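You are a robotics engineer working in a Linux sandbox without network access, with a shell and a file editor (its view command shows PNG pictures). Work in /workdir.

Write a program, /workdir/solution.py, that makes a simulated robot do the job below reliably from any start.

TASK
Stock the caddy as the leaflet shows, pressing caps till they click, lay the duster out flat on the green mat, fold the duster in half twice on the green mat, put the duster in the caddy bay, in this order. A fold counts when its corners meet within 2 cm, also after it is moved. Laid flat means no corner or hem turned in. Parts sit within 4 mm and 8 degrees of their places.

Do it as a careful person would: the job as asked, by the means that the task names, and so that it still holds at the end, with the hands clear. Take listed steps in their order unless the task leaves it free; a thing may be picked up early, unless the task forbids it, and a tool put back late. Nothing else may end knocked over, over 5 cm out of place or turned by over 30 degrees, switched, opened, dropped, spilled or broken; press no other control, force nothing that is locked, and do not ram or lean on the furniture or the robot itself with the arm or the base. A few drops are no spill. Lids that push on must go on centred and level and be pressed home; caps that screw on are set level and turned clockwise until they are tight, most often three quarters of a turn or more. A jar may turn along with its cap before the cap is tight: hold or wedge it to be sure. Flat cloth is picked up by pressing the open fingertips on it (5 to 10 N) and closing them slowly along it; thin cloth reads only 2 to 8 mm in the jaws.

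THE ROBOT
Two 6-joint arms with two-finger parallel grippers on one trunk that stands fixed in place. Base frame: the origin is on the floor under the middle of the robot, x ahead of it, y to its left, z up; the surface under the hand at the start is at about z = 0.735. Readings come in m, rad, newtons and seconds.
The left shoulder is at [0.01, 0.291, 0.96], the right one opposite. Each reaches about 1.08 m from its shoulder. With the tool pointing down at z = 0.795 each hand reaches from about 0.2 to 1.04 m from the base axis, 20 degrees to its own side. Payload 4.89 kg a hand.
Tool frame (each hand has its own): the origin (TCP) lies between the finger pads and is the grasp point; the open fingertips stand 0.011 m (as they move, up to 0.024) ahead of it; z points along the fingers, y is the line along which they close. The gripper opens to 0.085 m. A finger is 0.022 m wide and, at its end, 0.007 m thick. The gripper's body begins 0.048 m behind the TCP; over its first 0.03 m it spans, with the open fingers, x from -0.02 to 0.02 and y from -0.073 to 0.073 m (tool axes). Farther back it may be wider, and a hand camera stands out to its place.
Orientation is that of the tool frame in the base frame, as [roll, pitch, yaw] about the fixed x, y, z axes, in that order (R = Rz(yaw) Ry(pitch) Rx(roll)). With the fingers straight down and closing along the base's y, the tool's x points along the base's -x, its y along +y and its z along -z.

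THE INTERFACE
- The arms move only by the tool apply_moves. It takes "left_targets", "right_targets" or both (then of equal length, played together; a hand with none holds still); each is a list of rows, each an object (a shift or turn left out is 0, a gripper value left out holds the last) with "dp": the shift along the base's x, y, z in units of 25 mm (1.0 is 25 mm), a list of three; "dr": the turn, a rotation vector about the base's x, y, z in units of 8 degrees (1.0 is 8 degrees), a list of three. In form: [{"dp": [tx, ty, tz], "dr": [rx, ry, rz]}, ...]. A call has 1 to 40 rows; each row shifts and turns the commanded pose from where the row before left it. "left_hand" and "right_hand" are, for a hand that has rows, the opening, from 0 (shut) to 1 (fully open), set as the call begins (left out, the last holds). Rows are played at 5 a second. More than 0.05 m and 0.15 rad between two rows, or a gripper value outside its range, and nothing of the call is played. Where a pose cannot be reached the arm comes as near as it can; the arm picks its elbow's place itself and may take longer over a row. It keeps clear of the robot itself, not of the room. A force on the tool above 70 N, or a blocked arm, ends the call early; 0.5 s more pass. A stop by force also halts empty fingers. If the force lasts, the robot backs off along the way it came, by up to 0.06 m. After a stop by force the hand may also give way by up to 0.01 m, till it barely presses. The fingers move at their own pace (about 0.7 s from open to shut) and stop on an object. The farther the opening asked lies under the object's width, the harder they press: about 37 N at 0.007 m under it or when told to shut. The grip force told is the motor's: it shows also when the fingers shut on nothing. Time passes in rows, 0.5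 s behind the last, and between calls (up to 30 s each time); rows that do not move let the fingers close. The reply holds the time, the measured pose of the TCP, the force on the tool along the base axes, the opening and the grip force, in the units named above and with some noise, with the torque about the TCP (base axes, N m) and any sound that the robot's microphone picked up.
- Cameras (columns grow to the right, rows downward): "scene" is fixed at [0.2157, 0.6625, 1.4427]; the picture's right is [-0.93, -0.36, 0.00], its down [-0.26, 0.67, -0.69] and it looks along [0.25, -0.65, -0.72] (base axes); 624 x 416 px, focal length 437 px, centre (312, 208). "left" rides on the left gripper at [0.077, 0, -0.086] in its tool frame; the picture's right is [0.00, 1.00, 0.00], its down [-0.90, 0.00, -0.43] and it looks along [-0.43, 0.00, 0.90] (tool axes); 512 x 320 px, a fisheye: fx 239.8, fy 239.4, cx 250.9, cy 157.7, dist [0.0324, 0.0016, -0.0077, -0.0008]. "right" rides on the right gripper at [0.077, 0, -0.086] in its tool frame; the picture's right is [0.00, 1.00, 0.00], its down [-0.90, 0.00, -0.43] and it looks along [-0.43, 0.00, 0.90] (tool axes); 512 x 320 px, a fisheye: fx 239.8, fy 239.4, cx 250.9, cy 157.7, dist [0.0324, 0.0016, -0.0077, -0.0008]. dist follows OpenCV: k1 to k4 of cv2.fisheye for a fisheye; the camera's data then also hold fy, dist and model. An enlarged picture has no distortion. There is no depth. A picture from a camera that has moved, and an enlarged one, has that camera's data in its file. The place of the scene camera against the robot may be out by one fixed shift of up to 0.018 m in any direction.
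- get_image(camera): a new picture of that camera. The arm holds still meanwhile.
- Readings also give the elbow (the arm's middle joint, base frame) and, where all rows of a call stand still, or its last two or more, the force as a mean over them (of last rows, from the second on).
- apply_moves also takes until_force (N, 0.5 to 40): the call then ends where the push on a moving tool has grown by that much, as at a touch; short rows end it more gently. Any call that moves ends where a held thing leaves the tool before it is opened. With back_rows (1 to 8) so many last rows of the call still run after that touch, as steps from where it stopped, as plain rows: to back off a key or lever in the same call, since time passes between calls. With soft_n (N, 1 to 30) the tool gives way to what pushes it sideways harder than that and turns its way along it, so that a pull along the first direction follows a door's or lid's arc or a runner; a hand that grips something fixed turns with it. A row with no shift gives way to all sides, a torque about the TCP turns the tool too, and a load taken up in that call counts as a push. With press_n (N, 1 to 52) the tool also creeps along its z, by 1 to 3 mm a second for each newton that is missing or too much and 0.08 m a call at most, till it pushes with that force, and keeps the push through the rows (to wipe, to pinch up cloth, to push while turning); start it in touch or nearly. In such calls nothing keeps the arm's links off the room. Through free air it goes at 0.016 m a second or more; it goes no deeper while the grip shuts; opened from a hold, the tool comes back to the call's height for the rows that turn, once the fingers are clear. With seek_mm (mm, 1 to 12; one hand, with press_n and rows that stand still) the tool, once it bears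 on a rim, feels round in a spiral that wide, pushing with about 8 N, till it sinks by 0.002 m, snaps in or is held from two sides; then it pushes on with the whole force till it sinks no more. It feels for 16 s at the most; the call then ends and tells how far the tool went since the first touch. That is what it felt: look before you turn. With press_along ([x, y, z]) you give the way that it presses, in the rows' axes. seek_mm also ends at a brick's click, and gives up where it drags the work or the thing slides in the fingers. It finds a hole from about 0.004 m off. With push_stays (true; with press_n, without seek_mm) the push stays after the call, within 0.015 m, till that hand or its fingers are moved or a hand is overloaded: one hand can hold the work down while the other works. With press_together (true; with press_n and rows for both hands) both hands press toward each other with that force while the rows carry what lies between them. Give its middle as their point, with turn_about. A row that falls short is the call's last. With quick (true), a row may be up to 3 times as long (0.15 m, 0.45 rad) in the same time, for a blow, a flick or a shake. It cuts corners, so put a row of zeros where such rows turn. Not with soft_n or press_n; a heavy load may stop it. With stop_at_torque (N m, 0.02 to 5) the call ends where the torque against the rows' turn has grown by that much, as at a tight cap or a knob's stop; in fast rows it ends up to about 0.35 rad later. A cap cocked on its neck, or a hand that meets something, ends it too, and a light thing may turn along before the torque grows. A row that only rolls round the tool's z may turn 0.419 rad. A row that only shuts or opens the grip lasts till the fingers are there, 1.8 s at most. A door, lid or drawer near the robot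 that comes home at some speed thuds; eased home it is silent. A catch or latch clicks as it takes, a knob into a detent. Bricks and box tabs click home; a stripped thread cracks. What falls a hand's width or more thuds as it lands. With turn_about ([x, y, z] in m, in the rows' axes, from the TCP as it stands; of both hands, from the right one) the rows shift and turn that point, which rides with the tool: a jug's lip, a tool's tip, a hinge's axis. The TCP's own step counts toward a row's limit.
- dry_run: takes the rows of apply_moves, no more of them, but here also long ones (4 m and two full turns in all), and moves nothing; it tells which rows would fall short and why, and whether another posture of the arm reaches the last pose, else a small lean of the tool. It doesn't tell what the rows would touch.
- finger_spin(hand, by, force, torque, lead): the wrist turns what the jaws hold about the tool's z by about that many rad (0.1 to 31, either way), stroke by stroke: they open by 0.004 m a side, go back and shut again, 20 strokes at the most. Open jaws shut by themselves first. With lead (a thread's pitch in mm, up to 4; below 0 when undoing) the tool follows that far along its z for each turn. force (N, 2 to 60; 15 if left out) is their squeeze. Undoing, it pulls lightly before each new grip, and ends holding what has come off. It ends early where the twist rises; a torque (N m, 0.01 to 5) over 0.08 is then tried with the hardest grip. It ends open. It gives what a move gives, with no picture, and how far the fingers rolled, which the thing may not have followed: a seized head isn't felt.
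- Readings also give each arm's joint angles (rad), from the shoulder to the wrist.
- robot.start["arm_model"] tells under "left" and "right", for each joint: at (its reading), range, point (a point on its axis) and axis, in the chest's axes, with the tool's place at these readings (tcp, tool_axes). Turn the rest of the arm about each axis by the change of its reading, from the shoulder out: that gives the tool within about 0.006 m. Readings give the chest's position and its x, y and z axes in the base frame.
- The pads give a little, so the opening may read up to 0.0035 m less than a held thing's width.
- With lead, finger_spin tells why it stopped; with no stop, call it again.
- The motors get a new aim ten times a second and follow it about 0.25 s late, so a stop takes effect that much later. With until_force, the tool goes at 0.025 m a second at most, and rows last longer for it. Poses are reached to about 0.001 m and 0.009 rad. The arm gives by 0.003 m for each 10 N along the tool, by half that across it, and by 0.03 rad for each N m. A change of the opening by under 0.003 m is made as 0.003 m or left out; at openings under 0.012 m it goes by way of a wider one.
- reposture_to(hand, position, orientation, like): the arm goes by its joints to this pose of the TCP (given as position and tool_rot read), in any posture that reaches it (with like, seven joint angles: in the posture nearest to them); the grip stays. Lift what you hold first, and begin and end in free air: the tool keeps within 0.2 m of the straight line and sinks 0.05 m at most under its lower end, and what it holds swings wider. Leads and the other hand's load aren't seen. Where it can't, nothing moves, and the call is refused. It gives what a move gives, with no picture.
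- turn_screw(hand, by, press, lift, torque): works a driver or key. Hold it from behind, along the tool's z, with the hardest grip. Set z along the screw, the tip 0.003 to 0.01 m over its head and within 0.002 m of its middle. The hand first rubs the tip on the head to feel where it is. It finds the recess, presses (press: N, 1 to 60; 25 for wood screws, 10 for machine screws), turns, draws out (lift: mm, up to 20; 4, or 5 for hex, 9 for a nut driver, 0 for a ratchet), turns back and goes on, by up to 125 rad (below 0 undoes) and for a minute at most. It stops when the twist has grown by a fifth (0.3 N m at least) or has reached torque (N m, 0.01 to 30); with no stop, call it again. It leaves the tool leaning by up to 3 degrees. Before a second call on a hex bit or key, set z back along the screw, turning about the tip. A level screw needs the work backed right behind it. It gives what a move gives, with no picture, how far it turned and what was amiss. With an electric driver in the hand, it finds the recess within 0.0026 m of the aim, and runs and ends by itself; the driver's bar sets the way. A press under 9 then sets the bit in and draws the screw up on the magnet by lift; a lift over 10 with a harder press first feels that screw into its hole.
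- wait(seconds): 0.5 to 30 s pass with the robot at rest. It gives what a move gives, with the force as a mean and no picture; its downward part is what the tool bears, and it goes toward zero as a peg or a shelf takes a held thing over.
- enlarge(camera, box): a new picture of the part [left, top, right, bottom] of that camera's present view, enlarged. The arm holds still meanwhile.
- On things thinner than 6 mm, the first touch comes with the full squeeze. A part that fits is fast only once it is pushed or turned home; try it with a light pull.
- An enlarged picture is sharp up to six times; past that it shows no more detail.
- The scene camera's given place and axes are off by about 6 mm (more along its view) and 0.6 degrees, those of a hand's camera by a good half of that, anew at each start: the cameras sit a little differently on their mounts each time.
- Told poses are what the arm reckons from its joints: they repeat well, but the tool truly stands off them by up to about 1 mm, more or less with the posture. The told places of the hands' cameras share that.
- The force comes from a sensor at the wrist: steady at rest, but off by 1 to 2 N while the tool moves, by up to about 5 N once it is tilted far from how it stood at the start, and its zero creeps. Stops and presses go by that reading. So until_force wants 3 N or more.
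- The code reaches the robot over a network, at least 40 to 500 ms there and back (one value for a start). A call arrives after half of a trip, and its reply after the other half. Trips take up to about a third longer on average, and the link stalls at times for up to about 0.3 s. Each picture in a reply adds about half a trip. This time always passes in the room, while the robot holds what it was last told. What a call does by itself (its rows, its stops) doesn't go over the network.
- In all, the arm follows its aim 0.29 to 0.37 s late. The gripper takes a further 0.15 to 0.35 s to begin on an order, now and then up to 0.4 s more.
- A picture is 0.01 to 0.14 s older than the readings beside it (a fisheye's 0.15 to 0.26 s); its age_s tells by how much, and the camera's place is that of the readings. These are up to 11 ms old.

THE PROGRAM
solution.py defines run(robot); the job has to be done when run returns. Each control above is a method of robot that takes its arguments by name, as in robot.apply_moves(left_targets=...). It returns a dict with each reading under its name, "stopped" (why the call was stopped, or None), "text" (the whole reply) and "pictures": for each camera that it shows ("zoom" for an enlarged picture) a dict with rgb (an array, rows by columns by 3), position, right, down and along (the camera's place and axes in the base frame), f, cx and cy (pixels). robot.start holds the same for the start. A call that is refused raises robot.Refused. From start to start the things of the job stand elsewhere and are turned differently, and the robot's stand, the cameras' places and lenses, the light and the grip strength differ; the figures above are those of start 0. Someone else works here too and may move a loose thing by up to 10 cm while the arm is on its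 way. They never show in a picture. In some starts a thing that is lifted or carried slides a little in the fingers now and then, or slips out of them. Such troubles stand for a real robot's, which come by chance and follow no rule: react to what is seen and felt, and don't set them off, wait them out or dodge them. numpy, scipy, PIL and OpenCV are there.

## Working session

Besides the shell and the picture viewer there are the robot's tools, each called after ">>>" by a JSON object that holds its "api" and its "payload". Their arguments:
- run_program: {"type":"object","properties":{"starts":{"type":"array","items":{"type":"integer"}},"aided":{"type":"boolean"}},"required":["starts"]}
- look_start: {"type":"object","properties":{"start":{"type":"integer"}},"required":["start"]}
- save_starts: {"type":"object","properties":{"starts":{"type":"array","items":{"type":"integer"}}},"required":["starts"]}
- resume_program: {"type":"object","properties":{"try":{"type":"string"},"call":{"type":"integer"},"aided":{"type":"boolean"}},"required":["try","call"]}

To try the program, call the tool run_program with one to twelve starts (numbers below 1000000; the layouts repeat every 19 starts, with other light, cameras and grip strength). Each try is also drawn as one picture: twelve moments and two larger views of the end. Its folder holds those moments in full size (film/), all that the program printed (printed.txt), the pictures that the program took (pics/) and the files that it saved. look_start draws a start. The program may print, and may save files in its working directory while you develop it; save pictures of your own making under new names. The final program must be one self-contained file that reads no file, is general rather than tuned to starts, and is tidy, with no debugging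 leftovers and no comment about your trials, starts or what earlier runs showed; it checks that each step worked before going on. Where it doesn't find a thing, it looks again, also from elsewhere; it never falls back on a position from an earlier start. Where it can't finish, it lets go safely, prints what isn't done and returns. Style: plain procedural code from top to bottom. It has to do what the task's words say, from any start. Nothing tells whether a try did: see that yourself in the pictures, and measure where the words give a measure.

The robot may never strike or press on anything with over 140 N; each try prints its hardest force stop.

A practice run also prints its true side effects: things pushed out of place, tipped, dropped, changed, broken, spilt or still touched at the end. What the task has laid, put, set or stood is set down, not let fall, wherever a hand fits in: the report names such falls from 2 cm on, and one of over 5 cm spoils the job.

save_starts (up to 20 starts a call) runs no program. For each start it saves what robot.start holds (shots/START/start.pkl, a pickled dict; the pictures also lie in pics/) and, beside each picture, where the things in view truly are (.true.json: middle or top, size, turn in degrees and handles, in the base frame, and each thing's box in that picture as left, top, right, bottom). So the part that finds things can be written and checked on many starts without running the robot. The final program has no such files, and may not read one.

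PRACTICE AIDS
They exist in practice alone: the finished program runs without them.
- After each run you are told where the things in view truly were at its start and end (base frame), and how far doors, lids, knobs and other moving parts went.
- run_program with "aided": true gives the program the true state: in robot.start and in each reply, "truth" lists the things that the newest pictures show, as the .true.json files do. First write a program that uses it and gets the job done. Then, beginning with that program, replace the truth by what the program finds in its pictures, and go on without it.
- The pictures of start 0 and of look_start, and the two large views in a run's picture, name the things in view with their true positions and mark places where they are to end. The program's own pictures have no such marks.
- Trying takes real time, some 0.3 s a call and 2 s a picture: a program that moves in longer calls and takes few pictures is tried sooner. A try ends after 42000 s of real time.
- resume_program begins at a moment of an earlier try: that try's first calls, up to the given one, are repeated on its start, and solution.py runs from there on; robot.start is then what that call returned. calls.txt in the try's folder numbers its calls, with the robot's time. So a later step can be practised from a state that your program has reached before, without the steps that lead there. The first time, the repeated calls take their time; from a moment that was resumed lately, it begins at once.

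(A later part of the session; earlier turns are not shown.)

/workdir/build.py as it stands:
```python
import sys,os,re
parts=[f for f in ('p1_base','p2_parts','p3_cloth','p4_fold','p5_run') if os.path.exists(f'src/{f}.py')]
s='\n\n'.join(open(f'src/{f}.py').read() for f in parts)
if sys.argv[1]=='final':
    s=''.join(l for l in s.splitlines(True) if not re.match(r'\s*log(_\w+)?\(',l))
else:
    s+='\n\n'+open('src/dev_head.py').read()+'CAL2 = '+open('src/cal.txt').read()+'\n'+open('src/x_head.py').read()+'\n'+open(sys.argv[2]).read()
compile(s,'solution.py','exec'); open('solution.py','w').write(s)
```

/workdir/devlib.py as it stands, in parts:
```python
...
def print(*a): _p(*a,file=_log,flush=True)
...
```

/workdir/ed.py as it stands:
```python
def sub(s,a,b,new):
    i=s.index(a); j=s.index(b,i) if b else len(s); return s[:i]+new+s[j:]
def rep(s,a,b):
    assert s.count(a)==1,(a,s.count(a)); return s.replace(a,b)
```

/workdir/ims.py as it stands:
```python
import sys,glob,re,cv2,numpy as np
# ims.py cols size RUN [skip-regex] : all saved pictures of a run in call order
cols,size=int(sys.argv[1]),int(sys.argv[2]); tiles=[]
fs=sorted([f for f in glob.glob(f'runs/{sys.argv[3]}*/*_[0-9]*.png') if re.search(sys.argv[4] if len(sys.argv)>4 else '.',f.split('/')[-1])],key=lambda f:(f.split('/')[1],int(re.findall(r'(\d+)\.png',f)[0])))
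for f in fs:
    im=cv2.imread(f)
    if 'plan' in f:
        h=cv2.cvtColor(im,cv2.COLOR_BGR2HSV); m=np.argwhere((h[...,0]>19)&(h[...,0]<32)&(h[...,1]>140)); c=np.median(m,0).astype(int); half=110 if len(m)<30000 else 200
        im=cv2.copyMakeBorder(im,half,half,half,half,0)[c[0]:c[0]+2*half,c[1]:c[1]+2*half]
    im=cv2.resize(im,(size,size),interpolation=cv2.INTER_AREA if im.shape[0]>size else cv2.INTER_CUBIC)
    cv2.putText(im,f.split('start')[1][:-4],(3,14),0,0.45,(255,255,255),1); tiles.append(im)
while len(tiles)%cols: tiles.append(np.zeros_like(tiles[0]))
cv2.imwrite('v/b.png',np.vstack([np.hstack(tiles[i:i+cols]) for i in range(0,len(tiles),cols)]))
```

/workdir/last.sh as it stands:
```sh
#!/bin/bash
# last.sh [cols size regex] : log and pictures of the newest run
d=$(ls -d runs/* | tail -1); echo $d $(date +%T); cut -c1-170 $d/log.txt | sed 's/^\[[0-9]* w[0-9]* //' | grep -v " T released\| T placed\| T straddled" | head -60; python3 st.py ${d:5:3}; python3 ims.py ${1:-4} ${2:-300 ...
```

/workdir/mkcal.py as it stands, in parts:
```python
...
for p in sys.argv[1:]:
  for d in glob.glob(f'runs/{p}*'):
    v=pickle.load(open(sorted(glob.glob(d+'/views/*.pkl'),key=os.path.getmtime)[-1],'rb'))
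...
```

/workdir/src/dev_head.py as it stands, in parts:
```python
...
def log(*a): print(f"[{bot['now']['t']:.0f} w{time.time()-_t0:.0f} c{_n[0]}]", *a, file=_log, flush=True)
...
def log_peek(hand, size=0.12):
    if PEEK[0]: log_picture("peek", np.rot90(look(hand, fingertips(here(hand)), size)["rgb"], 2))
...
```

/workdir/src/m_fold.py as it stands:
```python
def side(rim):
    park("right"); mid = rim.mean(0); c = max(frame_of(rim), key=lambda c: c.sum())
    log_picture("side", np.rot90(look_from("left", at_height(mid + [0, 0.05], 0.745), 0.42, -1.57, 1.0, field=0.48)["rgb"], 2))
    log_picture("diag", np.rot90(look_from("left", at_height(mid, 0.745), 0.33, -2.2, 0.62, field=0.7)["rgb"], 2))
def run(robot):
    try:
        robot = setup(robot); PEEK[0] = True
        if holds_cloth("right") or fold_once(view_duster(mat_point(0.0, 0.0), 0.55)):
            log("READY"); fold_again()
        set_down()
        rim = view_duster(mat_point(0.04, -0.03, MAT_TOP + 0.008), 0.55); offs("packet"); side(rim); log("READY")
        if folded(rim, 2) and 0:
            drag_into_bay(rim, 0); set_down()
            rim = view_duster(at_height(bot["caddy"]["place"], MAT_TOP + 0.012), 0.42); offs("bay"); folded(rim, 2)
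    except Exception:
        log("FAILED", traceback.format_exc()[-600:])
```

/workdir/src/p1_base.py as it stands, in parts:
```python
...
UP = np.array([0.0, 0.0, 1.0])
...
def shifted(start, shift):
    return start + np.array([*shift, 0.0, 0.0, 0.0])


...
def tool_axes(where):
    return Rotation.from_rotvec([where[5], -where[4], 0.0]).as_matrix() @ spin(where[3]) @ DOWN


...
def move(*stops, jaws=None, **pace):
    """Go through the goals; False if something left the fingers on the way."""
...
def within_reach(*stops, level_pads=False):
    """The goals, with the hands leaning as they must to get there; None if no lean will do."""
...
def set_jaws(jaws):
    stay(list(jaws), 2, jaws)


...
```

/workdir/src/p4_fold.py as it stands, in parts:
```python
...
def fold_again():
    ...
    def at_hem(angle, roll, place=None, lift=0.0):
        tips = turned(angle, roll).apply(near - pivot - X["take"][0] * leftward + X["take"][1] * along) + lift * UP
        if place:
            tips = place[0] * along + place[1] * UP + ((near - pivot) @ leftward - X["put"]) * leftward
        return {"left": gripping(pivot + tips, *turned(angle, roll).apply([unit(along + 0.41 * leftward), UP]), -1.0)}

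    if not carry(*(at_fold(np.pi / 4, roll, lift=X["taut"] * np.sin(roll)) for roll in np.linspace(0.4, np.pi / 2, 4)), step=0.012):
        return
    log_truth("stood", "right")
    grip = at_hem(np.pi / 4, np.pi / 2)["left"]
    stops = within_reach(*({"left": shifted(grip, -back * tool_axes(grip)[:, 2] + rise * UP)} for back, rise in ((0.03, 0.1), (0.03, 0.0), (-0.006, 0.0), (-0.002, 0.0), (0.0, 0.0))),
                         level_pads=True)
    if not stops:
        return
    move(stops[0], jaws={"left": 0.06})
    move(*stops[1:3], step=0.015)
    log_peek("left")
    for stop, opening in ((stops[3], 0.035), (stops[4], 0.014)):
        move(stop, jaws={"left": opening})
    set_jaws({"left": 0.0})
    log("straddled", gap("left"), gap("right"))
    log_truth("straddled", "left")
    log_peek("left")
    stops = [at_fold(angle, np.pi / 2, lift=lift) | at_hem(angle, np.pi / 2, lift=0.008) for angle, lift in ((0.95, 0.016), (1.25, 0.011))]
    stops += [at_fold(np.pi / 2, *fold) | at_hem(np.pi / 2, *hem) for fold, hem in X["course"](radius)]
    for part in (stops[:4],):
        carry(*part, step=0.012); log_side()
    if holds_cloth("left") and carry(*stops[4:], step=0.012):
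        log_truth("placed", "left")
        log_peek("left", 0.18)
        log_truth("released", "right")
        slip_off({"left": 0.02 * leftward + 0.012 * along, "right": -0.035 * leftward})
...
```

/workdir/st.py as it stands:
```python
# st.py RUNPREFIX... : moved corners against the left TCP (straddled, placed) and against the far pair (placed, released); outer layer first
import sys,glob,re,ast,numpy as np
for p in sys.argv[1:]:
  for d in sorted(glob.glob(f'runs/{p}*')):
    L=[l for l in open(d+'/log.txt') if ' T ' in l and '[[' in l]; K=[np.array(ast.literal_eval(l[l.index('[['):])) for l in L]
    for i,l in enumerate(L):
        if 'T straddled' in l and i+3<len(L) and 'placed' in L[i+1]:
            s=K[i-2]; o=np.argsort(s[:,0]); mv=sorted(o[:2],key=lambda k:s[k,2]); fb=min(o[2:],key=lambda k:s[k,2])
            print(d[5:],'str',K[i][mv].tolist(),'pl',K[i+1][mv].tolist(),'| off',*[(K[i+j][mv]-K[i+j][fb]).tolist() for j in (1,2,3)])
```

View /workdir/v/b.png

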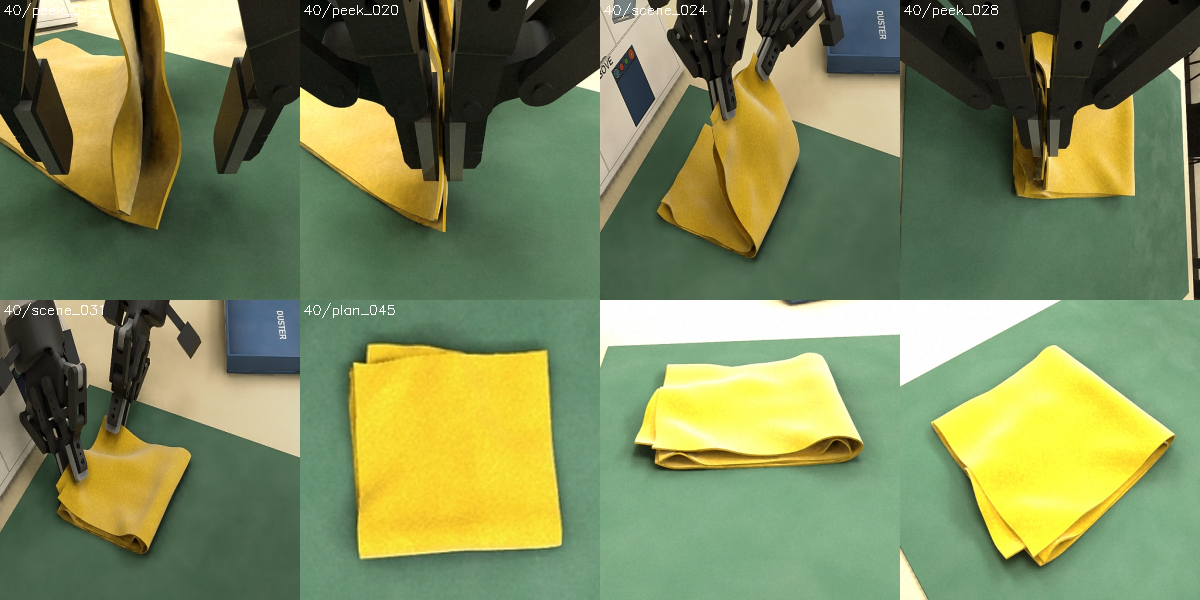

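```bash
cd /workdir && cat > s1.py <<'E'
# s1.py RUN... : top minus bottom corner (along, leftward) at the near and far end of each strip
import sys,glob,re,ast,numpy as np
for p in sys.argv[1:]:
  for d in sorted(glob.glob(f'runs/{p}*')):
    flat=False
    for l in open(d+'/log.txt'):
        if ' T view' not in l: continue
        k=np.array(ast.literal_eval(l[l.index('[['):]),float); D=np.linalg.norm(k[:,None]-k[None],axis=-1)
        if np.sort(D.ravel())[4]>250: flat=True; continue
        if flat and np.sort(D.ravel())[7]<45 and D.max()>270:
            o=np.argsort(k[:,0]); a=(k[o[2:]].mean(0)-k[o[:2]].mean(0))[:2]; a/=np.linalg.norm(a); R=np.array([a,[-a[1],a[0]]]); out=[]
            for pr in (o[:2],o[2:]):
                b,t=sorted(pr,key=lambda i:k[i,2]); out.append([*(R@(k[t]-k[b])[:2]).round().astype(int).tolist(),int(k[b,2]-737),int(k[t,2]-737)])
            print(d[5:],out)
        flat=False
E
python3 s1.py 056 057 059 066 067 071 072
```

```text
056_start0 [[6, 0, 1, 4], [12, 1, 15, 35]]
056_start22 [[2, -2, 1, 16], [-4, -4, 1, 10]]
056_start35 [[-21, 21, 14, 30], [5, 1, 10, 16]]
056_start37 [[4, -3, 1, 3], [2, 0, 1, 5]]
057_start27 [[4, -5, 7, 18], [1, 7, 2, 2]]
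057_start29 [[-20, -6, 6, 7], [-23, 5, 3, 17]]
057_start29 [[13, -7, 1, 16], [2, 1, 5, 7]]
057_start42 [[-7, 0, 1, 3], [-4, 2, 1, 2]]
057_start51 [[12, -11, 1, 1], [5, -7, 1, 23]]
059_start13 [[0, 0, 1, 3], [-2, -3, 1, 13]]
059_start18 [[2, 4, 7, 14], [-3, -8, 1, 11]]
059_start26 [[0, 3, 4, 5], [-3, -7, 4, 5]]
059_start30 [[-2, 3, 1, 2], [-6, -8, 1, 15]]
059_start5 [[-1, -1, 2, 4], [0, 2, 7, 9]]
059_start6 [[2, 3, 1, 1], [-7, -1, 1, 13]]
059_start8 [[1, -6, 1, 3], [9, 2, 1, 13]]
059_start9 [[3, -2, 1, 3], [11, 5, 1, 12]]
066_start34 [[2, 0, 1, 3], [-1, -3, 1, 15]]
066_start34 [[12, -10, 6, 11], [-2, 0, 1, 7]]
066_start38 [[5, -2, 5, 10], [8, 0, 1, 6]]
066_start39 [[-1, -3, 11, 13], [-11, -3, 1, 18]]
066_start40 [[-3, -2, 1, 5], [-7, -2, 5, 16]]
066_start41 [[-5, -2, 1, 7], [1, -26, 1, 3]]
066_start61 [[11, 16, 19, 28], [4, 6, 3, 23]]
066_start65 [[3, -10, 10, 16], [3, 2, 1, 9]]
066_start68 [[1, -1, 1, 3], [0, 0, 1, 10]]
066_start68 [[25, 3, 1, 20], [26, 11, 1, 1]]
066_start70 [[-1, 0, 1, 2], [1, -4, 1, 16]]
071_start40 [[-12, -3, 1, 4], [-22, 7, 1, 6]]
072_start40 [[-3, -3, 1, 5], [-6, -3, 6, 17]]
```

```bash
cd /workdir && python3 - <<'E'
from ed import *
s=open('src/p4_fold.py').read()
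s=sub(s,'    grip = at_hem(np.pi / 4, np.pi / 2)["left"]','    set_jaws({"left": 0.0})','''    grip = at_hem(np.pi / 4, np.pi / 2)["left"]
    grip = shifted(grip, -0.003 * (along + leftward))
    stops = within_reach(*({"left": shifted(grip, dip * tool_axes(grip)[:, 2] + rise * UP)}
                           for dip, rise in ((-0.03, 0.1), (-0.03, 0.0), (0.005, -0.009), (0.001, -0.008), (0.0, -0.004), (0.0, 0.0))), level_pads=True)
    if not stops:
        return
    move(stops[0], jaws={"left": 0.06})
    move(*stops[1:3], step=0.015)
    log_peek("left")
    for stop, opening in zip(stops[3:], (0.036, 0.024, 0.013)):
        move(stop, jaws={"left": opening})
''')
s=rep(s,'((0.95, 0.016), (1.25, 0.011))','((0.95, 0.014), (1.25, 0.011))')
open('src/p4_fold.py','w').write(s)
s=open('src/dev_head.py').read()
s=s[:s.index('X = {')]+'''X = {"put": 0.033, "take": (0.038, 0.014), "taut": 0.018, "course": lambda r: (
    ((1.65, (0.004, r + 0.008)), (1.7, (0.005, 0.143))),
    ((2.0, (0.045, r - 0.022)), (2.05, (0.05, 0.112))),
    ((2.4, (r - 0.042, 0.061)), (2.25, (0.091, 0.066))),
    ((2.8, (r - 0.014, 0.026)), (2.25, (0.121, 0.031))),
    ((3.0, (r - 0.005, 0.016)), (2.25, (0.130, 0.017))))}
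'''
open('src/dev_head.py','w').write(s)
E
python3 build.py dev src/m_fold.py
```

```text
(no output)
```

>>> {"api": "resume_program", "payload": {"try": "072_start40", "call": 579, "aided": true}}

```text
start 40: the program ran to its end; ended at 971 s after 55 calls; force stops 0; side effects: none; picture: runs/080_start40/film.png
truly, at the start (base frame, m): cleaning caddy middle [0.475, -0.072, 0.749], turned 140.0 degrees; cleaner bottle middle [0.577, -0.262, 0.779], turned 0.0 degrees; swab tube middle [0.833, -0.131, 0.77], turned 77.0 degrees; dusting brush middle [0.528, -0.29, 0.775], turned 178.0 degrees; air blower middle [0.412, -0.404, 0.787], turned 27.0 degrees; bottle cap middle [0.669, -0.326, 0.747], turned -144.0 degrees; tube cap middle [0.627, -0.388, 0.745], turned 21.0 degrees; brush cap middle [0.844, -0.256, 0.749], turned -104.0 degrees; duster middle [0.736, -0.087, 0.755], its own corners [[0.677, -0.132, 0.736], [0.651, -0.062, 0.756], [0.822, -0.056, 0.736], [0.803, -0.14, 0.743]], 23% lying open; green mat top [0.515, 0.222, 0.737], turned -85.0 degrees; caddy bay top [0.49, -0.053, 0.742], turned 140.0 degrees; short antenna middle [0.704, -0.443, 0.784], turned 95.0 degrees; radio housing middle [0.641, -0.519, 0.795], turned -85.0 degrees; leaflet middle [0.847, 0.241, 0.868], turned -86.0 degrees; antenna holder middle [0.704, -0.443, 0.747], turned -85.0 degrees; channel knob middle [0.537, -0.479, 0.745], turned 95.0 degrees
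truly, at the end (base frame, m): cleaning caddy middle [0.48, -0.225, 0.748], turned 116.0 degrees; cleaner bottle middle [0.421, -0.334, 0.785], turned 58.0 degrees; swab tube middle [0.401, -0.291, 0.776], turned -124.0 degrees; dusting brush middle [0.381, -0.252, 0.781], turned 113.0 degrees; air blower middle [0.359, -0.207, 0.793], turned -19.0 degrees; bottle cap middle [0.421, -0.334, 0.826], turned -125.0 degrees; tube cap middle [0.401, -0.291, 0.807], turned -64.0 degrees; brush cap middle [0.381, -0.252, 0.807], turned 130.0 degrees; duster middle [0.599, 0.173, 0.743], its own corners [[0.668, 0.242, 0.748], [0.655, 0.25, 0.753], [0.662, 0.246, 0.743], [0.659, 0.246, 0.744]], 26% lying open; green mat top [0.515, 0.222, 0.737], turned -85.0 degrees; caddy bay top [0.502, -0.214, 0.741], turned 116.0 degrees; leaflet middle [0.847, 0.241, 0.868], turned -86.0 degrees; radio housing middle [0.641, -0.519, 0.795], turned -85.0 degrees; channel knob middle [0.537, -0.479, 0.745], turned 95.0 degrees; volume knob middle [0.515, -0.561, 0.743], turned 95.0 degrees; short antenna middle [0.704, -0.443, 0.784], turned 95.0 degrees
```

```bash
cd /workdir && ./last.sh 4 300 'scene|peek|side|diag|plan_0[3-9]'
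```

```text
runs/080_start40 17:06:42
c3] READY
c8]  T view 0.51 0.757 [[367, 215, 742], [370, 218, 738], [662, 246, 743], [656, 242, 754]]
c8] folded? 1 share 0.49 [-5.  2. -1.  2.] [6. 1. 5.] -2 4
c8] radius 0.1271 0.0008
c11]  T stood 0.41 0.852 [[-77, 86, -95], [-81, 77, -107], [211, 108, -105], [205, 104, -94]]
c19] straddled 0.0029 0.0023
c46]  T view 0.26 0.765 [[668, 242, 748], [655, 250, 753], [662, 246, 743], [659, 246, 744]]
c47]  OFF packet 16 [[7, -5, 5], [-6, 4, 10], [1, 0, 0], [-2, 0, 1]] 0.765
c55] READY
c55] folded? 2 share 0.24 [-15.  -3.   3.   5.] [ 2.  5.  0. 11.] -4 8
080_start40 str [[-15, 15, -39], [-16, 18, -29]] pl [[-13, 42, -8], [-3, 36, -7]] | off [[-12, 1, 21], [-2, -5, 22]] [[-12, 1, 21], [-2, -6, 22]] [[-7, 4, 10], [6, -4, 5]]
```

View /workdir/v/b.png

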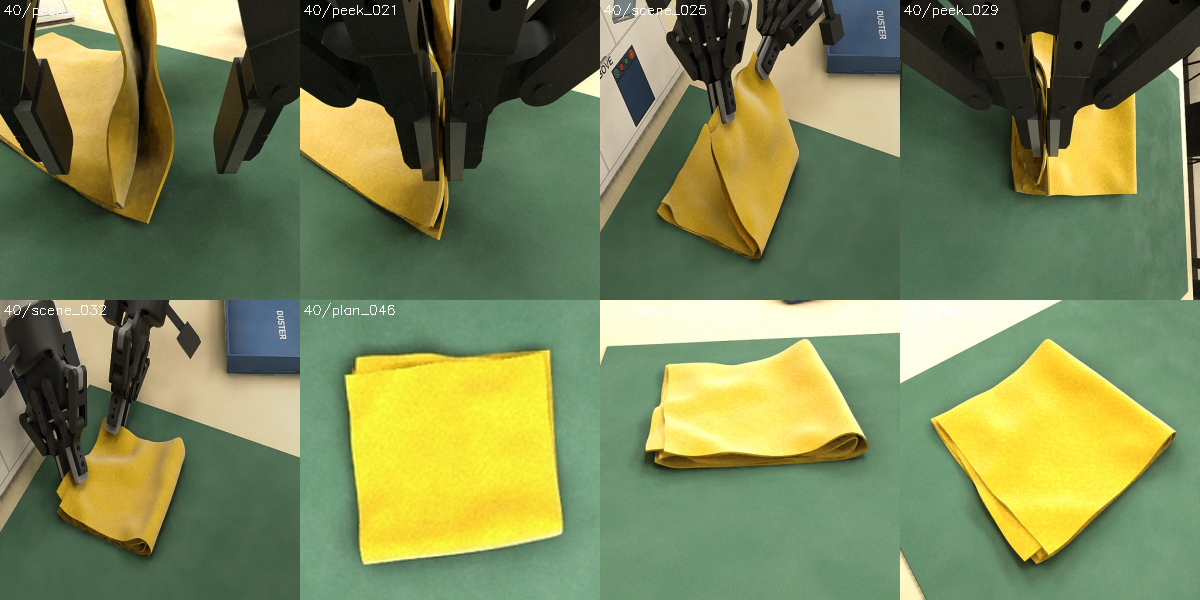

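```bash
cd /workdir; sed -n 300,368p src/p3_cloth.py
```

```text
def trail(holder):
    """Trail the duster from high up, and from lower if it proves to hang short; returns its outline, or None."""
    for course, least in ((((0.12, 0.385, 0.7), (-0.15, 0.255, 0.5), (-0.24, 0.17, 0.4)), 0.17),
                          (((0.12, 0.29, 0.6), (-0.16, 0.14, 0.5), (-0.25, 0.04, 0.5)), 0.0)):
        if not trail_out(holder, *course):
            break
        rim, run = view_held(holder)
        log("trails", holder, round(run, 3))
        if run > least:
            return rim
    return None


def take_tip(hand, rim, way, margins, thickest=0.02):
    """Pinch the duster as far out that way as a margin inside its outline allows; if that is no good, go on to the next margin."""
    grid = np.stack(np.meshgrid(*(np.arange(low, high, 0.005) for low, high in zip(rim.min(0), rim.max(0)))), -1).reshape(-1, 2)
    grid = grid[(length(grid - fingertips(here(OTHER[hand]))[:2]) > 0.13) & (length(grid - shoulder(hand)[:2]) < 0.92)]
    depths = np.array([cv2.pointPolygonTest(rim[::3].astype(np.float32), point.tolist(), True) for point in grid])
    spots = [max(filter(clear_of_caddy, grid[depths > margin]), key=lambda spot: spot @ way[:2], default=None) for margin in margins]
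    spots = [spot for spot in spots if spot is not None]
    for k, spot in enumerate(spots):
        out = spot - grid[(depths > 0) & (length(grid - spot) < 0.08)].mean(0) + 0.003 * way[:2]
        grip = grip_across(spot, heading(bearing(out) + k * np.pi / 2), easy_yaw(hand, spot) - 0.4 * SIDE[hand], 0.80)
        log("take", hand, k, spot.round(3))
        if pinch({hand: grip}, 0.046) and (gap(hand) < thickest or k == len(spots) - 1):
            return True
        let_go(hand)
    return False


def open_up(rim, tries):
    """Open the duster hand over hand: the newest grip stays, the other hand takes the tip that trails, and both lay it out."""
    holder = "right" if length(rim - shoulder("right")[:2]).min() < 0.86 else "left"
    park(OTHER[holder])
    if not take_tip(holder, rim, heading(1.2 + 2.4 * tries), (0.026, 0.036, 0.018)):
        return
    laid = False
    for _ in range(6):
        free = OTHER[holder]
        rim = view_held(holder)[0] if laid else trail(holder)
        log("HELD", holder, laid, rim is not None and round(area(rim) / CLOTH ** 2, 2))
        if rim is None or laid and likely_edges(rim):
            return
        if not (take_tip(free, rim, heading(bot["mat"]["yaw"] + 2.95 * SIDE[free]), (0.022, 0.04, 0.058), 0.0032) if laid
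                else take_tip(free, rim, trail_way(holder), (0.021, 0.032, 0.014))):
            return
        turn = wrap(bot["mat"]["yaw"] + np.pi / 2 - bearing(here("left") - here("right")))
        yaws = {hand: handy_yaw(hand, here(hand)[3] + turn * (hand == free)) for hand in SIDE}
        laid = lay_out(yaws, yaws)
        holding = [hand for hand in (free, holder) if holds_cloth(hand)]
        if len(holding) != 1 and not (laid and holding):
            return
        holder = holding[0]
        let_go(OTHER[holder])


def lay_by_edge(first, last):
    """Pinch the duster at both ends of a hem and lay it out; False if the hands can't get at them."""
    along = unit(last["point"] - first["point"])
    turns_over = along @ heading(1.4)[:2] < 0
    tips = dict(zip(SIDE, (first, last) if turns_over else (last, first)))
    facing = bearing(tips["left"]["point"] - tips["right"]["point"]) - np.pi / 2
    turn = wrap(bot["mat"]["yaw"] - facing)
    twists = (np.pi / 4, np.pi / 2) if turns_over else (-np.pi / 4, 0.0)
    grips = {hand: wrist_spared(hand, grip_across(tip["point"] + 0.02 * tip["inward"], tip["inward"],
                                                  facing - SIDE[hand] * (np.pi / 2 + twists[0])),
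                                turn + SIDE[hand] * max(twists, key=abs)) for hand, tip in tips.items()}
```

```bash
cd /workdir && sed -n 330,667p src/p2_parts.py
```

```text
                  block(range(-40, 41, 20), range(-40, 41, 20), range(-95, -230, -25))])


def crowding(plan, where, opening):
    """How much of the clutter lies under the low parts of a hand at that pose, and how much cloth between its pads."""
    busy, cloth, corner = plan
    reach = opening * 500
    fingers = block((-11, 0, 11), (-reach - 10, -reach, reach, reach + 10), (20, 0, -20))
    points, between = (where[:3] + own @ tool_axes(where).T
                       for own in (np.vstack([fingers, HAND]), block([0], np.linspace(-reach, reach, 31), [0])))
    lowness = np.clip((TABLE + 0.13 - points[:, 2]) / 0.1, 0, 1) ** 2 + 0.1 * (points[:, 2] < TABLE + 0.125)
    return (lowness @ ndimage.map_coordinates(busy, ((corner - points)[:, :2] / 0.003).T, order=1, cval=0.2)
            + 3 * ndimage.map_coordinates(cloth, ((corner - between)[:, :2] / 0.003).T, order=1).sum())


# ---------------------------------------------------------------- stocking the caddy

def grip_on(name, item, yaw, lean):
    if lies(item):
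        return pose(point_of(item, PARTS[name]["waist"] * UP) + 0.015 * UP, yaw, lean)
    return pose(point_of(item, PARTS[name]["grip"] * UP), yaw, lean)


def way_to_grip(name, item, plan, opening):
    """The least crowded yaw that is in reach, with a lean where the upright hand does not get there."""
    easy = easy_yaw("right", item["place"])
    turns = np.arange(-2.2, 2.21, 0.2)
    if lies(item):
        turns = [turn for turn in wrap(bearing(item["axes"][:, 2]) - easy + np.array([0.0, np.pi])) if abs(turn) < 2.7]
    outward = unit(at_height(item["place"] - [0.06, -0.42, 0.0], 0.0)) * (1 if length(item["place"][:2]) > 0.6 else -1)
    for slant in (0.0, 0.25, 0.45):
        ways = [(easy + turn, slant * np.sign(heading(easy + turn) @ outward)) for turn in turns
                if lies(item) or not slant or abs(heading(easy + turn) @ outward) > 0.7]
        ways.sort(key=lambda way: crowding(plan, grip_on(name, item, *way), opening) + 0.05 * abs(way[0] - easy))
        for way in ways[:6]:
            if reachable(*({"right": shifted(grip_on(name, item, *way), rise * UP)} for rise in (0.14, 0.07, 0.0))):
                return way
    raise RuntimeError(f"the {name} is out of reach")


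def grasp(name, item, plan):
    """Close the right hand on the part from above and lift it; returns how it sits in the tool's axes."""
    part = PARTS[name]
    opening = min(OPEN, part["width"] + 0.026)
    yaw, lean = way_to_grip(name, item, plan, opening)
    move({"right": raised(grip_on(name, item, yaw, lean), 0.90)}, jaws={"right": opening})
    stay(["right"], 1)
    item = refit([look("right", middle_of(item), 0.13)], item)
    log("hover", name, round(item["likeness"], 2), "yaw", round(yaw, 1), lean, "crowd", round(crowding(plan, grip_on(name, item, yaw, lean), opening), 2))
    log_error(name, item)
    if item["likeness"] < 0.5:
        return None
    if lies(item):
        yaw += wrap(bearing(item["axes"][:, 2]) - yaw, np.pi)
    goal = grip_on(name, item, yaw, lean)
    move({"right": raised(goal, goal[2] + (0.9 - goal[2]) * 0.7)}, step=0.02)
    there = not feel({"right": goal}, 5) and refit([look("right", middle_of(item), 0.12)], item)
    log("down", there and (round(there["likeness"], 2), ((there["place"] - item["place"]) * 1000).round(1)))
    if there and there["likeness"] > 0.45 and length(there["place"] - item["place"]) < 0.004:
        set_jaws({"right": part["width"] - 0.008})
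        log("gripped", gap("right"), bot["now"]["right_grip_force"])
        if holds_part() and gap("right") < part["width"] + 0.004:
            start = here("right")
            axes = tool_axes(start)
            own = thing(item["shape"], (item["place"] - start[:3]) @ axes * [1, 0, 1], axes.T @ item["axes"])
            kept = move({"right": shifted(start, 0.02 * UP)}, {"right": shifted(start, 0.135 * UP)}, step=0.03)
            return own if kept else None
    set_jaws({"right": opening})
    move({"right": raised(here("right"), CLEAR)})
    return None


def holds_part():
    return bot["now"]["right_grip_force"] > 4 and gap("right") > 0.012


def in_hand(own, where=None):
    where = here("right") if where is None else where
    axes = tool_axes(where)
    return thing(own["shape"], where[:3] + axes @ own["place"], axes @ own["axes"])


def check_hold(name, own):
    """Look whether the held part has slid or swung between the pads; how it sits now, or None if that is unclear."""
    held, start = in_hand(own), here("right")
    axes = tool_axes(start)
    view = look("right", middle_of(held), 0.12)
    swing = [*np.cross(axes[:, 1], held["place"] - start[:3]) * 20, *axes[:, 1]]
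    best, merit = held, likeness([view], held) + 0.04
    for freedoms, doubt in (([-SHIFT_Z], 0.0), ([-SHIFT_Z, swing], 0.08)):
        fitted = fit([view], held, freedoms, 10.0)
        log("hold", round(likeness([view], held), 2), round(likeness([view], fitted), 2), ((middle_of(fitted) - middle_of(held)) @ axes * 1000).round(1), np.degrees(Rotation.from_matrix(fitted["axes"] @ held["axes"].T).as_rotvec() @ axes[:, 1]).round(1), gap("right"))
        if likeness([view], fitted) - doubt > merit:
            best, merit = fitted, likeness([view], fitted)
    log_held(name, held)
    if merit < 0.52:
        return None
    return thing(own["shape"], (best["place"] - start[:3]) @ axes, axes.T @ best["axes"])


def pose_to_set(own, point, yaw):
    """The pose at which the held part stands upright with its foot at the point."""
    axis = own["axes"][:, 2]
    where = pose([0.0, 0.0, 0.0], yaw, np.arctan2(-axis[0], -axis[2]))
    where[:3] = point - in_hand(own, where)["place"]
    return where


def release(width):
    set_jaws({"right": width + 0.016})
    start = here("right")
    move({"right": shifted(start, 0.05 * UP)}, {"right": raised(start, CLEAR)}, step=0.03)


def clear_spots():
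    """Free places, each with a yaw, for turning a part over; the freest first."""
    spots = []
    for centre in np.array([[0.50, -0.25, TABLE], [0.48, 0.12, TABLE]]):
        plan = clutter(look_from("right", centre, 0.58, 0.0, field=1.2), centre)
        for x in np.arange(-0.12, 0.16, 0.03):
            for y in np.arange(-0.15, 0.16, 0.03):
                for yaw in np.arange(-1.5, 2.0, 0.5):
                    spot = centre + [x, y, 0.025]
                    crowd = sum(crowding(plan, pose(spot, yaw, lean), width)
                                for lean, width in ((-0.8, 0.0), (0.0, OPEN), (0.8, 0.04)))
                    spots.append((crowd + 0.1 * length(spot - centre), spot, yaw))
        spots.sort(key=lambda entry: entry[0])
        log("spots", [(round(c, 2), p.round(2), y) for c, p, y in spots[:2]])
        if spots[0][0] < 0.05:
            break
    return [(spot, yaw) for _, spot, yaw in spots[:40]]


def set_aside(name, own, spots, turn_over):
    """Set the held part down in a free place; to turn it over, grip it again aslant and give it a quarter turn."""
    part = PARTS[name]
    sense = -1 if own["axes"][0, 2] > 0.7 else 1

    def leaning(spot, yaw, lean):
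        where = pose([0.0, 0.0, 0.0], yaw, sense * lean * np.pi / 4)
        where[:3] = spot - 0.015 * tool_axes(where)[:, 2]
        return {"right": where}

    for spot, yaw in spots:
        if reachable(leaning(spot + 0.15 * UP, yaw, 0), leaning(spot, yaw, -1), leaning(spot + 0.05 * UP, yaw, 1)):
            break
    else:
        raise RuntimeError(f"there is no room to set the {name} down")
    if not move({"right": pose(at_height(spot, 0.90), yaw)}, {"right": pose(spot + 0.075 * UP, yaw)}):
        return spot
    feel({"right": pose(at_height(spot, TABLE + 0.02), yaw)}, 4)
    spot = at_height(spot, TABLE + max(0.018, part["width"] / 2 + 0.003))
    log("laid", spot.round(4), force("right"), sense)
    set_jaws({"right": part["width"] + 0.008})
    if turn_over and not play(route([leaning(spot, yaw, -k / 4) for k in range(1, 5)], turn=0.1), until_force=10):
        set_jaws({"right": part["width"] - 0.008})
        log("regrip", gap("right"))
        aloft = at_height(spot, TABLE + part["waist"] + 0.025)
        if move(*(leaning(aloft, yaw, k / 2) for k in range(-2, 3)), turn=0.1):
            feel(leaning(at_height(spot, TABLE + 0.008), yaw, 1), 4)
        log("stood", here("right")[2].round(4), force("right"))
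    set_jaws({"right": part["width"] + 0.02})
    move({"right": shifted(here("right"), 0.06 * UP - 0.04 * tool_axes(here("right"))[:, 2])},
         {"right": pose(at_height(spot, CLEAR), yaw)}, step=0.03)
    return spot


def open_end_first(item):
    """The lying cap with its axis pointing away from the end that shows the dark bore."""
    middle, easy = middle_of(item), easy_yaw("right", item["place"])
    flipped = thing(item["shape"], 2 * middle - item["place"], spin(np.pi) @ item["axes"])
    best = (0.0, item)
    for facing, other in ((item, flipped), (flipped, item)):
        toward = bearing(facing["axes"][:, 2])
        if best[0] > 0.8 or not reachable({"right": viewpoint(middle, 0.3, easy, 0.6, toward)}):
            continue
        view = look_from("right", middle, 0.3, easy, 0.6, toward, 0.35)
        facing = refit([view], facing)
        disc = np.array([[[x, y, 0.0] for x in (-0.004, -0.002, 0.0, 0.002) for y in (-0.003, 0.0, 0.003)]])
        end, side = [np.median(sample(view["colour"], project(view, points)).max(-1))
                     for points in (point_of(facing, disc), middle + 0.013 * UP + disc)]
        log("end", round(facing["likeness"], 2), round(end / side, 2))
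        best = max(best, (facing["likeness"], facing if end < 0.52 * side else other), key=lambda entry: entry[0])
    return best[1]


def head_first(view, item):
    """The lying bottle or tube with its axis pointing from its white foot to its darker head."""
    span = 2 * item["shape"][1][1][:, 2].mean()
    flipped = thing(item["shape"], point_of(item, span * UP), item["axes"] * [1, -1, -1])
    patch = block([0], range(-4, 5), np.arange(-9, -2) + 1000 * span)[None]
    log("head", [np.percentile(sample(view["colour"], project(view, point_of(way, patch))), 15).round() for way in (item, flipped)])
    return min(item, flipped, key=lambda way: np.percentile(sample(view["colour"], project(view, point_of(way, patch))), 15))


def pick_up(name, guess):
    """Get the part into the right hand, upright; returns how it sits there."""
    for _ in range(8):
        item, view = find(name, guess)
        if lies(item) and name in ("bottle", "tube"):
            item = head_first(view, item)
        guess = middle_of(item)
        plan = clutter(view, guess, item)
        if lies(item) and "onto" in PARTS[name]:
            item = open_end_first(item)
        spots = clear_spots() if lies(item) else None
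        own = grasp(name, item, plan)
        if own and spots:
            guess = set_aside(name, own, spots, True)
        elif own:
            return own
    raise RuntimeError(f"the {name} can't be picked up")


def row_yaw():
    """A yaw at which the fingers close across the row of sockets."""
    easy = easy_yaw("right", bot["caddy"]["place"])
    return easy + wrap(bearing(bot["caddy"]["axes"][:, 1]) - easy, np.pi)


def hover_over_socket(name, own):
    """Carry the part over its socket, following the caddy if that has been moved; False if the part is lost on the way."""
    for last in (False, False, True):
        start = here("right")
        over = pose_to_set(own, at_height(socket_point(name), 0.875), row_yaw())
        if not move({"right": shifted(start, UP * max(0.0, over[2] - start[2]))}, {"right": over}, ease=0.3):
            return False
        stay(["right"], 1)
        if last or caddy_stayed():
            return holds_part()


def put_in(name, own):
    """Set the held part into its socket, or the held cap onto its part; False if it is lost or won't go in."""
    part = PARTS[name]
    seat = part.get("seat", 0.0)
    for aside in ((0.0, 0.0), (0.003, 0.0), (-0.003, 0.0), (0.0, 0.003), (0.0, -0.003)):
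        own = hover_over_socket(name, own) and check_hold(name, own)
        if not own:
            return False
        log_caddy(name)
        goal = pose_to_set(own, socket_point(name, seat) + spin(row_yaw()) @ [*aside, 0.0], row_yaw())
        if not move({"right": shifted(goal, (part["lead"] + 0.012) * UP)}, step=0.03):
            return False
        feel({"right": shifted(goal, -0.004 * UP)}, 4)
        log("touch", ((here("right") - goal)[:3] * 1000).round(1), force("right"))
        for _ in range(5):
            before = here("right")[2]
            if before - goal[2] < 0.002 or not holds_part():
                break
            stay(["right"], 4, press_n=10, soft_n=1, press_along=[0.0, 0.0, -1.0])
            log("ease", ((here("right") - goal)[:3] * 1000).round(1), force("right"))
            if before - here("right")[2] < 0.0003:
                break
        if not holds_part():
            return False
        if here("right")[2] - goal[2] < 0.45 * part["lead"]:
            release(part["width"])
            return True
    return False


def press_cap(name):
    """Push on the cap's top with the shut fingertips, harder each time, until it clicks."""
    top = pose(socket_point(name, PARTS[name]["seat"] + PARTS[name]["shape"][-1][1][:, 2].max() + 0.024), row_yaw())
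    move({"right": shifted(top, 0.05 * UP)}, {"right": shifted(top, 0.014 * UP)}, jaws={"right": 0.006}, step=0.03)
    clicks = bot["clicks"]
    feel({"right": shifted(top, -0.006 * UP)}, 4)
    for newtons in (25, 35, 45, 52, 52):
        stay(["right"], 5, press_n=newtons)
        log("press", newtons, ((here("right") - top)[:3] * 1000).round(1), force("right"))
        if bot["clicks"] > clicks or here("right")[2] < top[2] - 0.005:
            break
    move({"right": shifted(here("right"), 0.05 * UP)}, step=0.03)


def in_place(name):
    """Look across the row of sockets: does the part stand in its place?"""
    part = PARTS[name]
    easy = easy_yaw("right", bot["caddy"]["place"])
    across = easy + wrap(bearing(bot["caddy"]["axes"][:, 0]) - easy, np.pi)
    go_and_face("right", socket_point(name, 0.04), 0.30, across, 0.5)
    if not caddy_stayed():
        go_and_face("right", socket_point(name, 0.04), 0.30, across, 0.5)
    expected = thing(part["shape"], socket_point(name, part.get("seat", 0.0)), bot["caddy"]["axes"])
    view = look("right", middle_of(expected), 0.14)
    seen = refit([view], expected)
    log("in place?", name, round(seen["likeness"], 2), ((seen["place"] - expected["place"]) * 1000).round(1))
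    return seen["likeness"] > 0.5 and length(seen["place"] - expected["place"]) < 0.004


def straighten(name):
    """Grip what stands in the part's socket and ease it up and down, in case it is wedged aslant."""
    body = PARTS[PARTS[name].get("onto", name)]
    grip = pose(socket_point(name, body["grip"] + 0.004), row_yaw())
    move({"right": raised(grip, CLEAR)}, {"right": shifted(grip, 0.07 * UP)}, jaws={"right": body["width"] + 0.035})
    if not feel({"right": grip}, 5):
        set_jaws({"right": body["width"] - 0.004})
        move({"right": shifted(grip, 0.005 * UP)}, {"right": shifted(grip, 0.001 * UP)}, step=0.002)
    release(body["width"] + 0.01)


def settled(name):
    """Does the part stand in its place, if need be after being straightened?"""
    if in_place(name):
        return True
    straighten(name)
    return in_place(name)


def place_part(name):
    guess = None
    for _ in range(8):
        own = pick_up(name, guess)
        if put_in(name, own) and settled(name):
            return
        guess = None
        if holds_part():
            guess = set_aside(name, own, clear_spots(), "onto" in PARTS[name])
            calibrate("right")
    raise RuntimeError(f"the {name} won't go into its place")


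def stock_caddy():
    for name, part in PARTS.items():
        clicks = bot["clicks"]
        place_part(name)
        for _ in range(4 if "onto" in part else 0):
            press_cap(name)
            log("CLICKS", bot["clicks"] - clicks)
            if bot["clicks"] > clicks:
                break
            if not settled(name):
                place_part(name)
        if "onto" in part and bot["clicks"] == clicks:
            print(f"not done: the {name} did not click")
        bot["stocked"].append(name)
        log_placed(name)
```

```bash
cd /workdir; grep -n "c2[4-9][0-9]\]\|c30[0-9]\]" runs/066_start63/log.txt | cut -c1-200 | sed 's/^[0-9]*:\[[0-9]* w[0-9]* //' | tail -32; tail -12 runs/066_start63/log.txt | cut -c1-160; tail -5 runs/066_start63/calls.txt | cut -c1-220; echo ------; grep -n "c2[7-9][0-9]\]\|c3[0-9][0-9]\]" runs/066_start75/log.txt | cut -c1-170 | sed 's/^[0-9]*:\[[0-9]* w[0-9]* //'| head -40
```

```text
c243] end 0.95 0.78
c247] spots [(np.float64(0.03), array([ 0.41, -0.31,  0.76]), np.float64(-1.5)), (np.float64(0.07), array([ 0.41, -0.34,  0.76]), np.float64(-1.5))]
c251] hover brush cap 0.94 yaw 0.6 0.0 crowd 0.8
c251]  T err [ 0.9 -0.6  0. ] 90
c254] down (np.float64(0.93), array([ 0.8, -1.5,  0. ]))
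c255] gripped 0.0273 28.0
c259] laid [ 0.41  -0.31   0.753] [ 0.3 -0.4  0.4] -1
c262] regrip 0.0255
c264] stood 0.7933 [ 1.3 -1.1  0.8]
c274] inspect brush cap [('brush cap', np.False_, np.float64(0.68)), ('brush cap', np.True_, np.float64(0.92))]
c279] end 0.88 0.53
c283] spots [(np.float64(0.07), array([ 0.62, -0.19,  0.76]), np.float64(1.0)), (np.float64(0.12), array([ 0.62, -0.22,  0.76]), np.float64(0.5))]
c287] spots [(np.float64(0.01), array([0.48, 0.24, 0.76]), np.float64(0.0)), (np.float64(0.01), array([0.51, 0.24, 0.76]), np.float64(0.0))]
c291] hover brush cap 0.88 yaw -1.5 0.0 crowd 0.0
c291]  T err [-0.2 -1.8  0. ] 90
c294] down (np.float64(0.89), array([-1. ,  0.3,  0. ]))
c295] gripped 0.0273 23.7
c299] laid [0.48  0.24  0.753] [-0.1 -0.4  1.7] -1
c301] STOP stopped in row 8 (right hand): the arm was blocked (forearm on something outside); the commanded pose is now the measured one
c301] TXT the right forearm leant on something, up to 73 N
c301] TXT hardest press of base, trunk or arm so far: 71 N
c301] FAILED name)
    ~~~~~~~~~~^^^^^^
  File "solution.py", line 1003, in place_part
    own = pick_up(name, guess)
  File "solution.py", line 898, in pick_up
    guess = set_aside(name, own, spots, True)
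  File "solution.py", line 844, in set_aside
    if turn_over and not play(route([leaning(spot, yaw, -k / 4) for k in range(1, 5)], turn=0.1), until_force=10):
                         ~~~~^^^^^^^^^^^^^^^^^^^^^^^^^^^^^^^^^^^^^^^^^^^^^^^^^^^^^^^^^^^^^^^^^^^^^^^^^^^^^^^^^^^^
  File "solution.py", line 157, in play
    raise RuntimeError("an arm ran into something")
RuntimeError: an arm ran into something

297 353.1 s dry_run
298 356.8 s apply_moves
299 360.7 s apply_moves
300 362.2 s apply_moves
301 365.5 s apply_moves
------
c270] inspect brush cap [('brush cap', np.False_, np.float64(0.95)), ('brush cap', np.True_, np.float64(0.7))]
c274] hover brush cap 0.98 yaw 0.7 -0.0 crowd 0.0
c274]  T err [ 1.3  1.3 -2. ] 0
c277] down (np.float64(0.93), array([1.6, 1.9, 0. ]))
c278] gripped 0.0272 20.1
c280] STOP stopped in row 9 (right hand): the held thing left the tool; the commanded pose is now the measured one
c280] TXT heard: thud
c288] inspect brush cap []
c288] propped []
c308] inspect brush cap [('brush cap', np.False_, np.float64(0.45)), ('brush cap', np.True_, np.float64(0.45))]
c308] propped [('brush cap', np.float64(0.76), np.float64(0.73), np.float64(0.39)), ('brush cap', np.float64(0.06), np.float64(0.747), np.float64(0.45))]
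c324] inspect brush cap []
c324] propped []
c352] FAILED Traceback (most recent call last):
```

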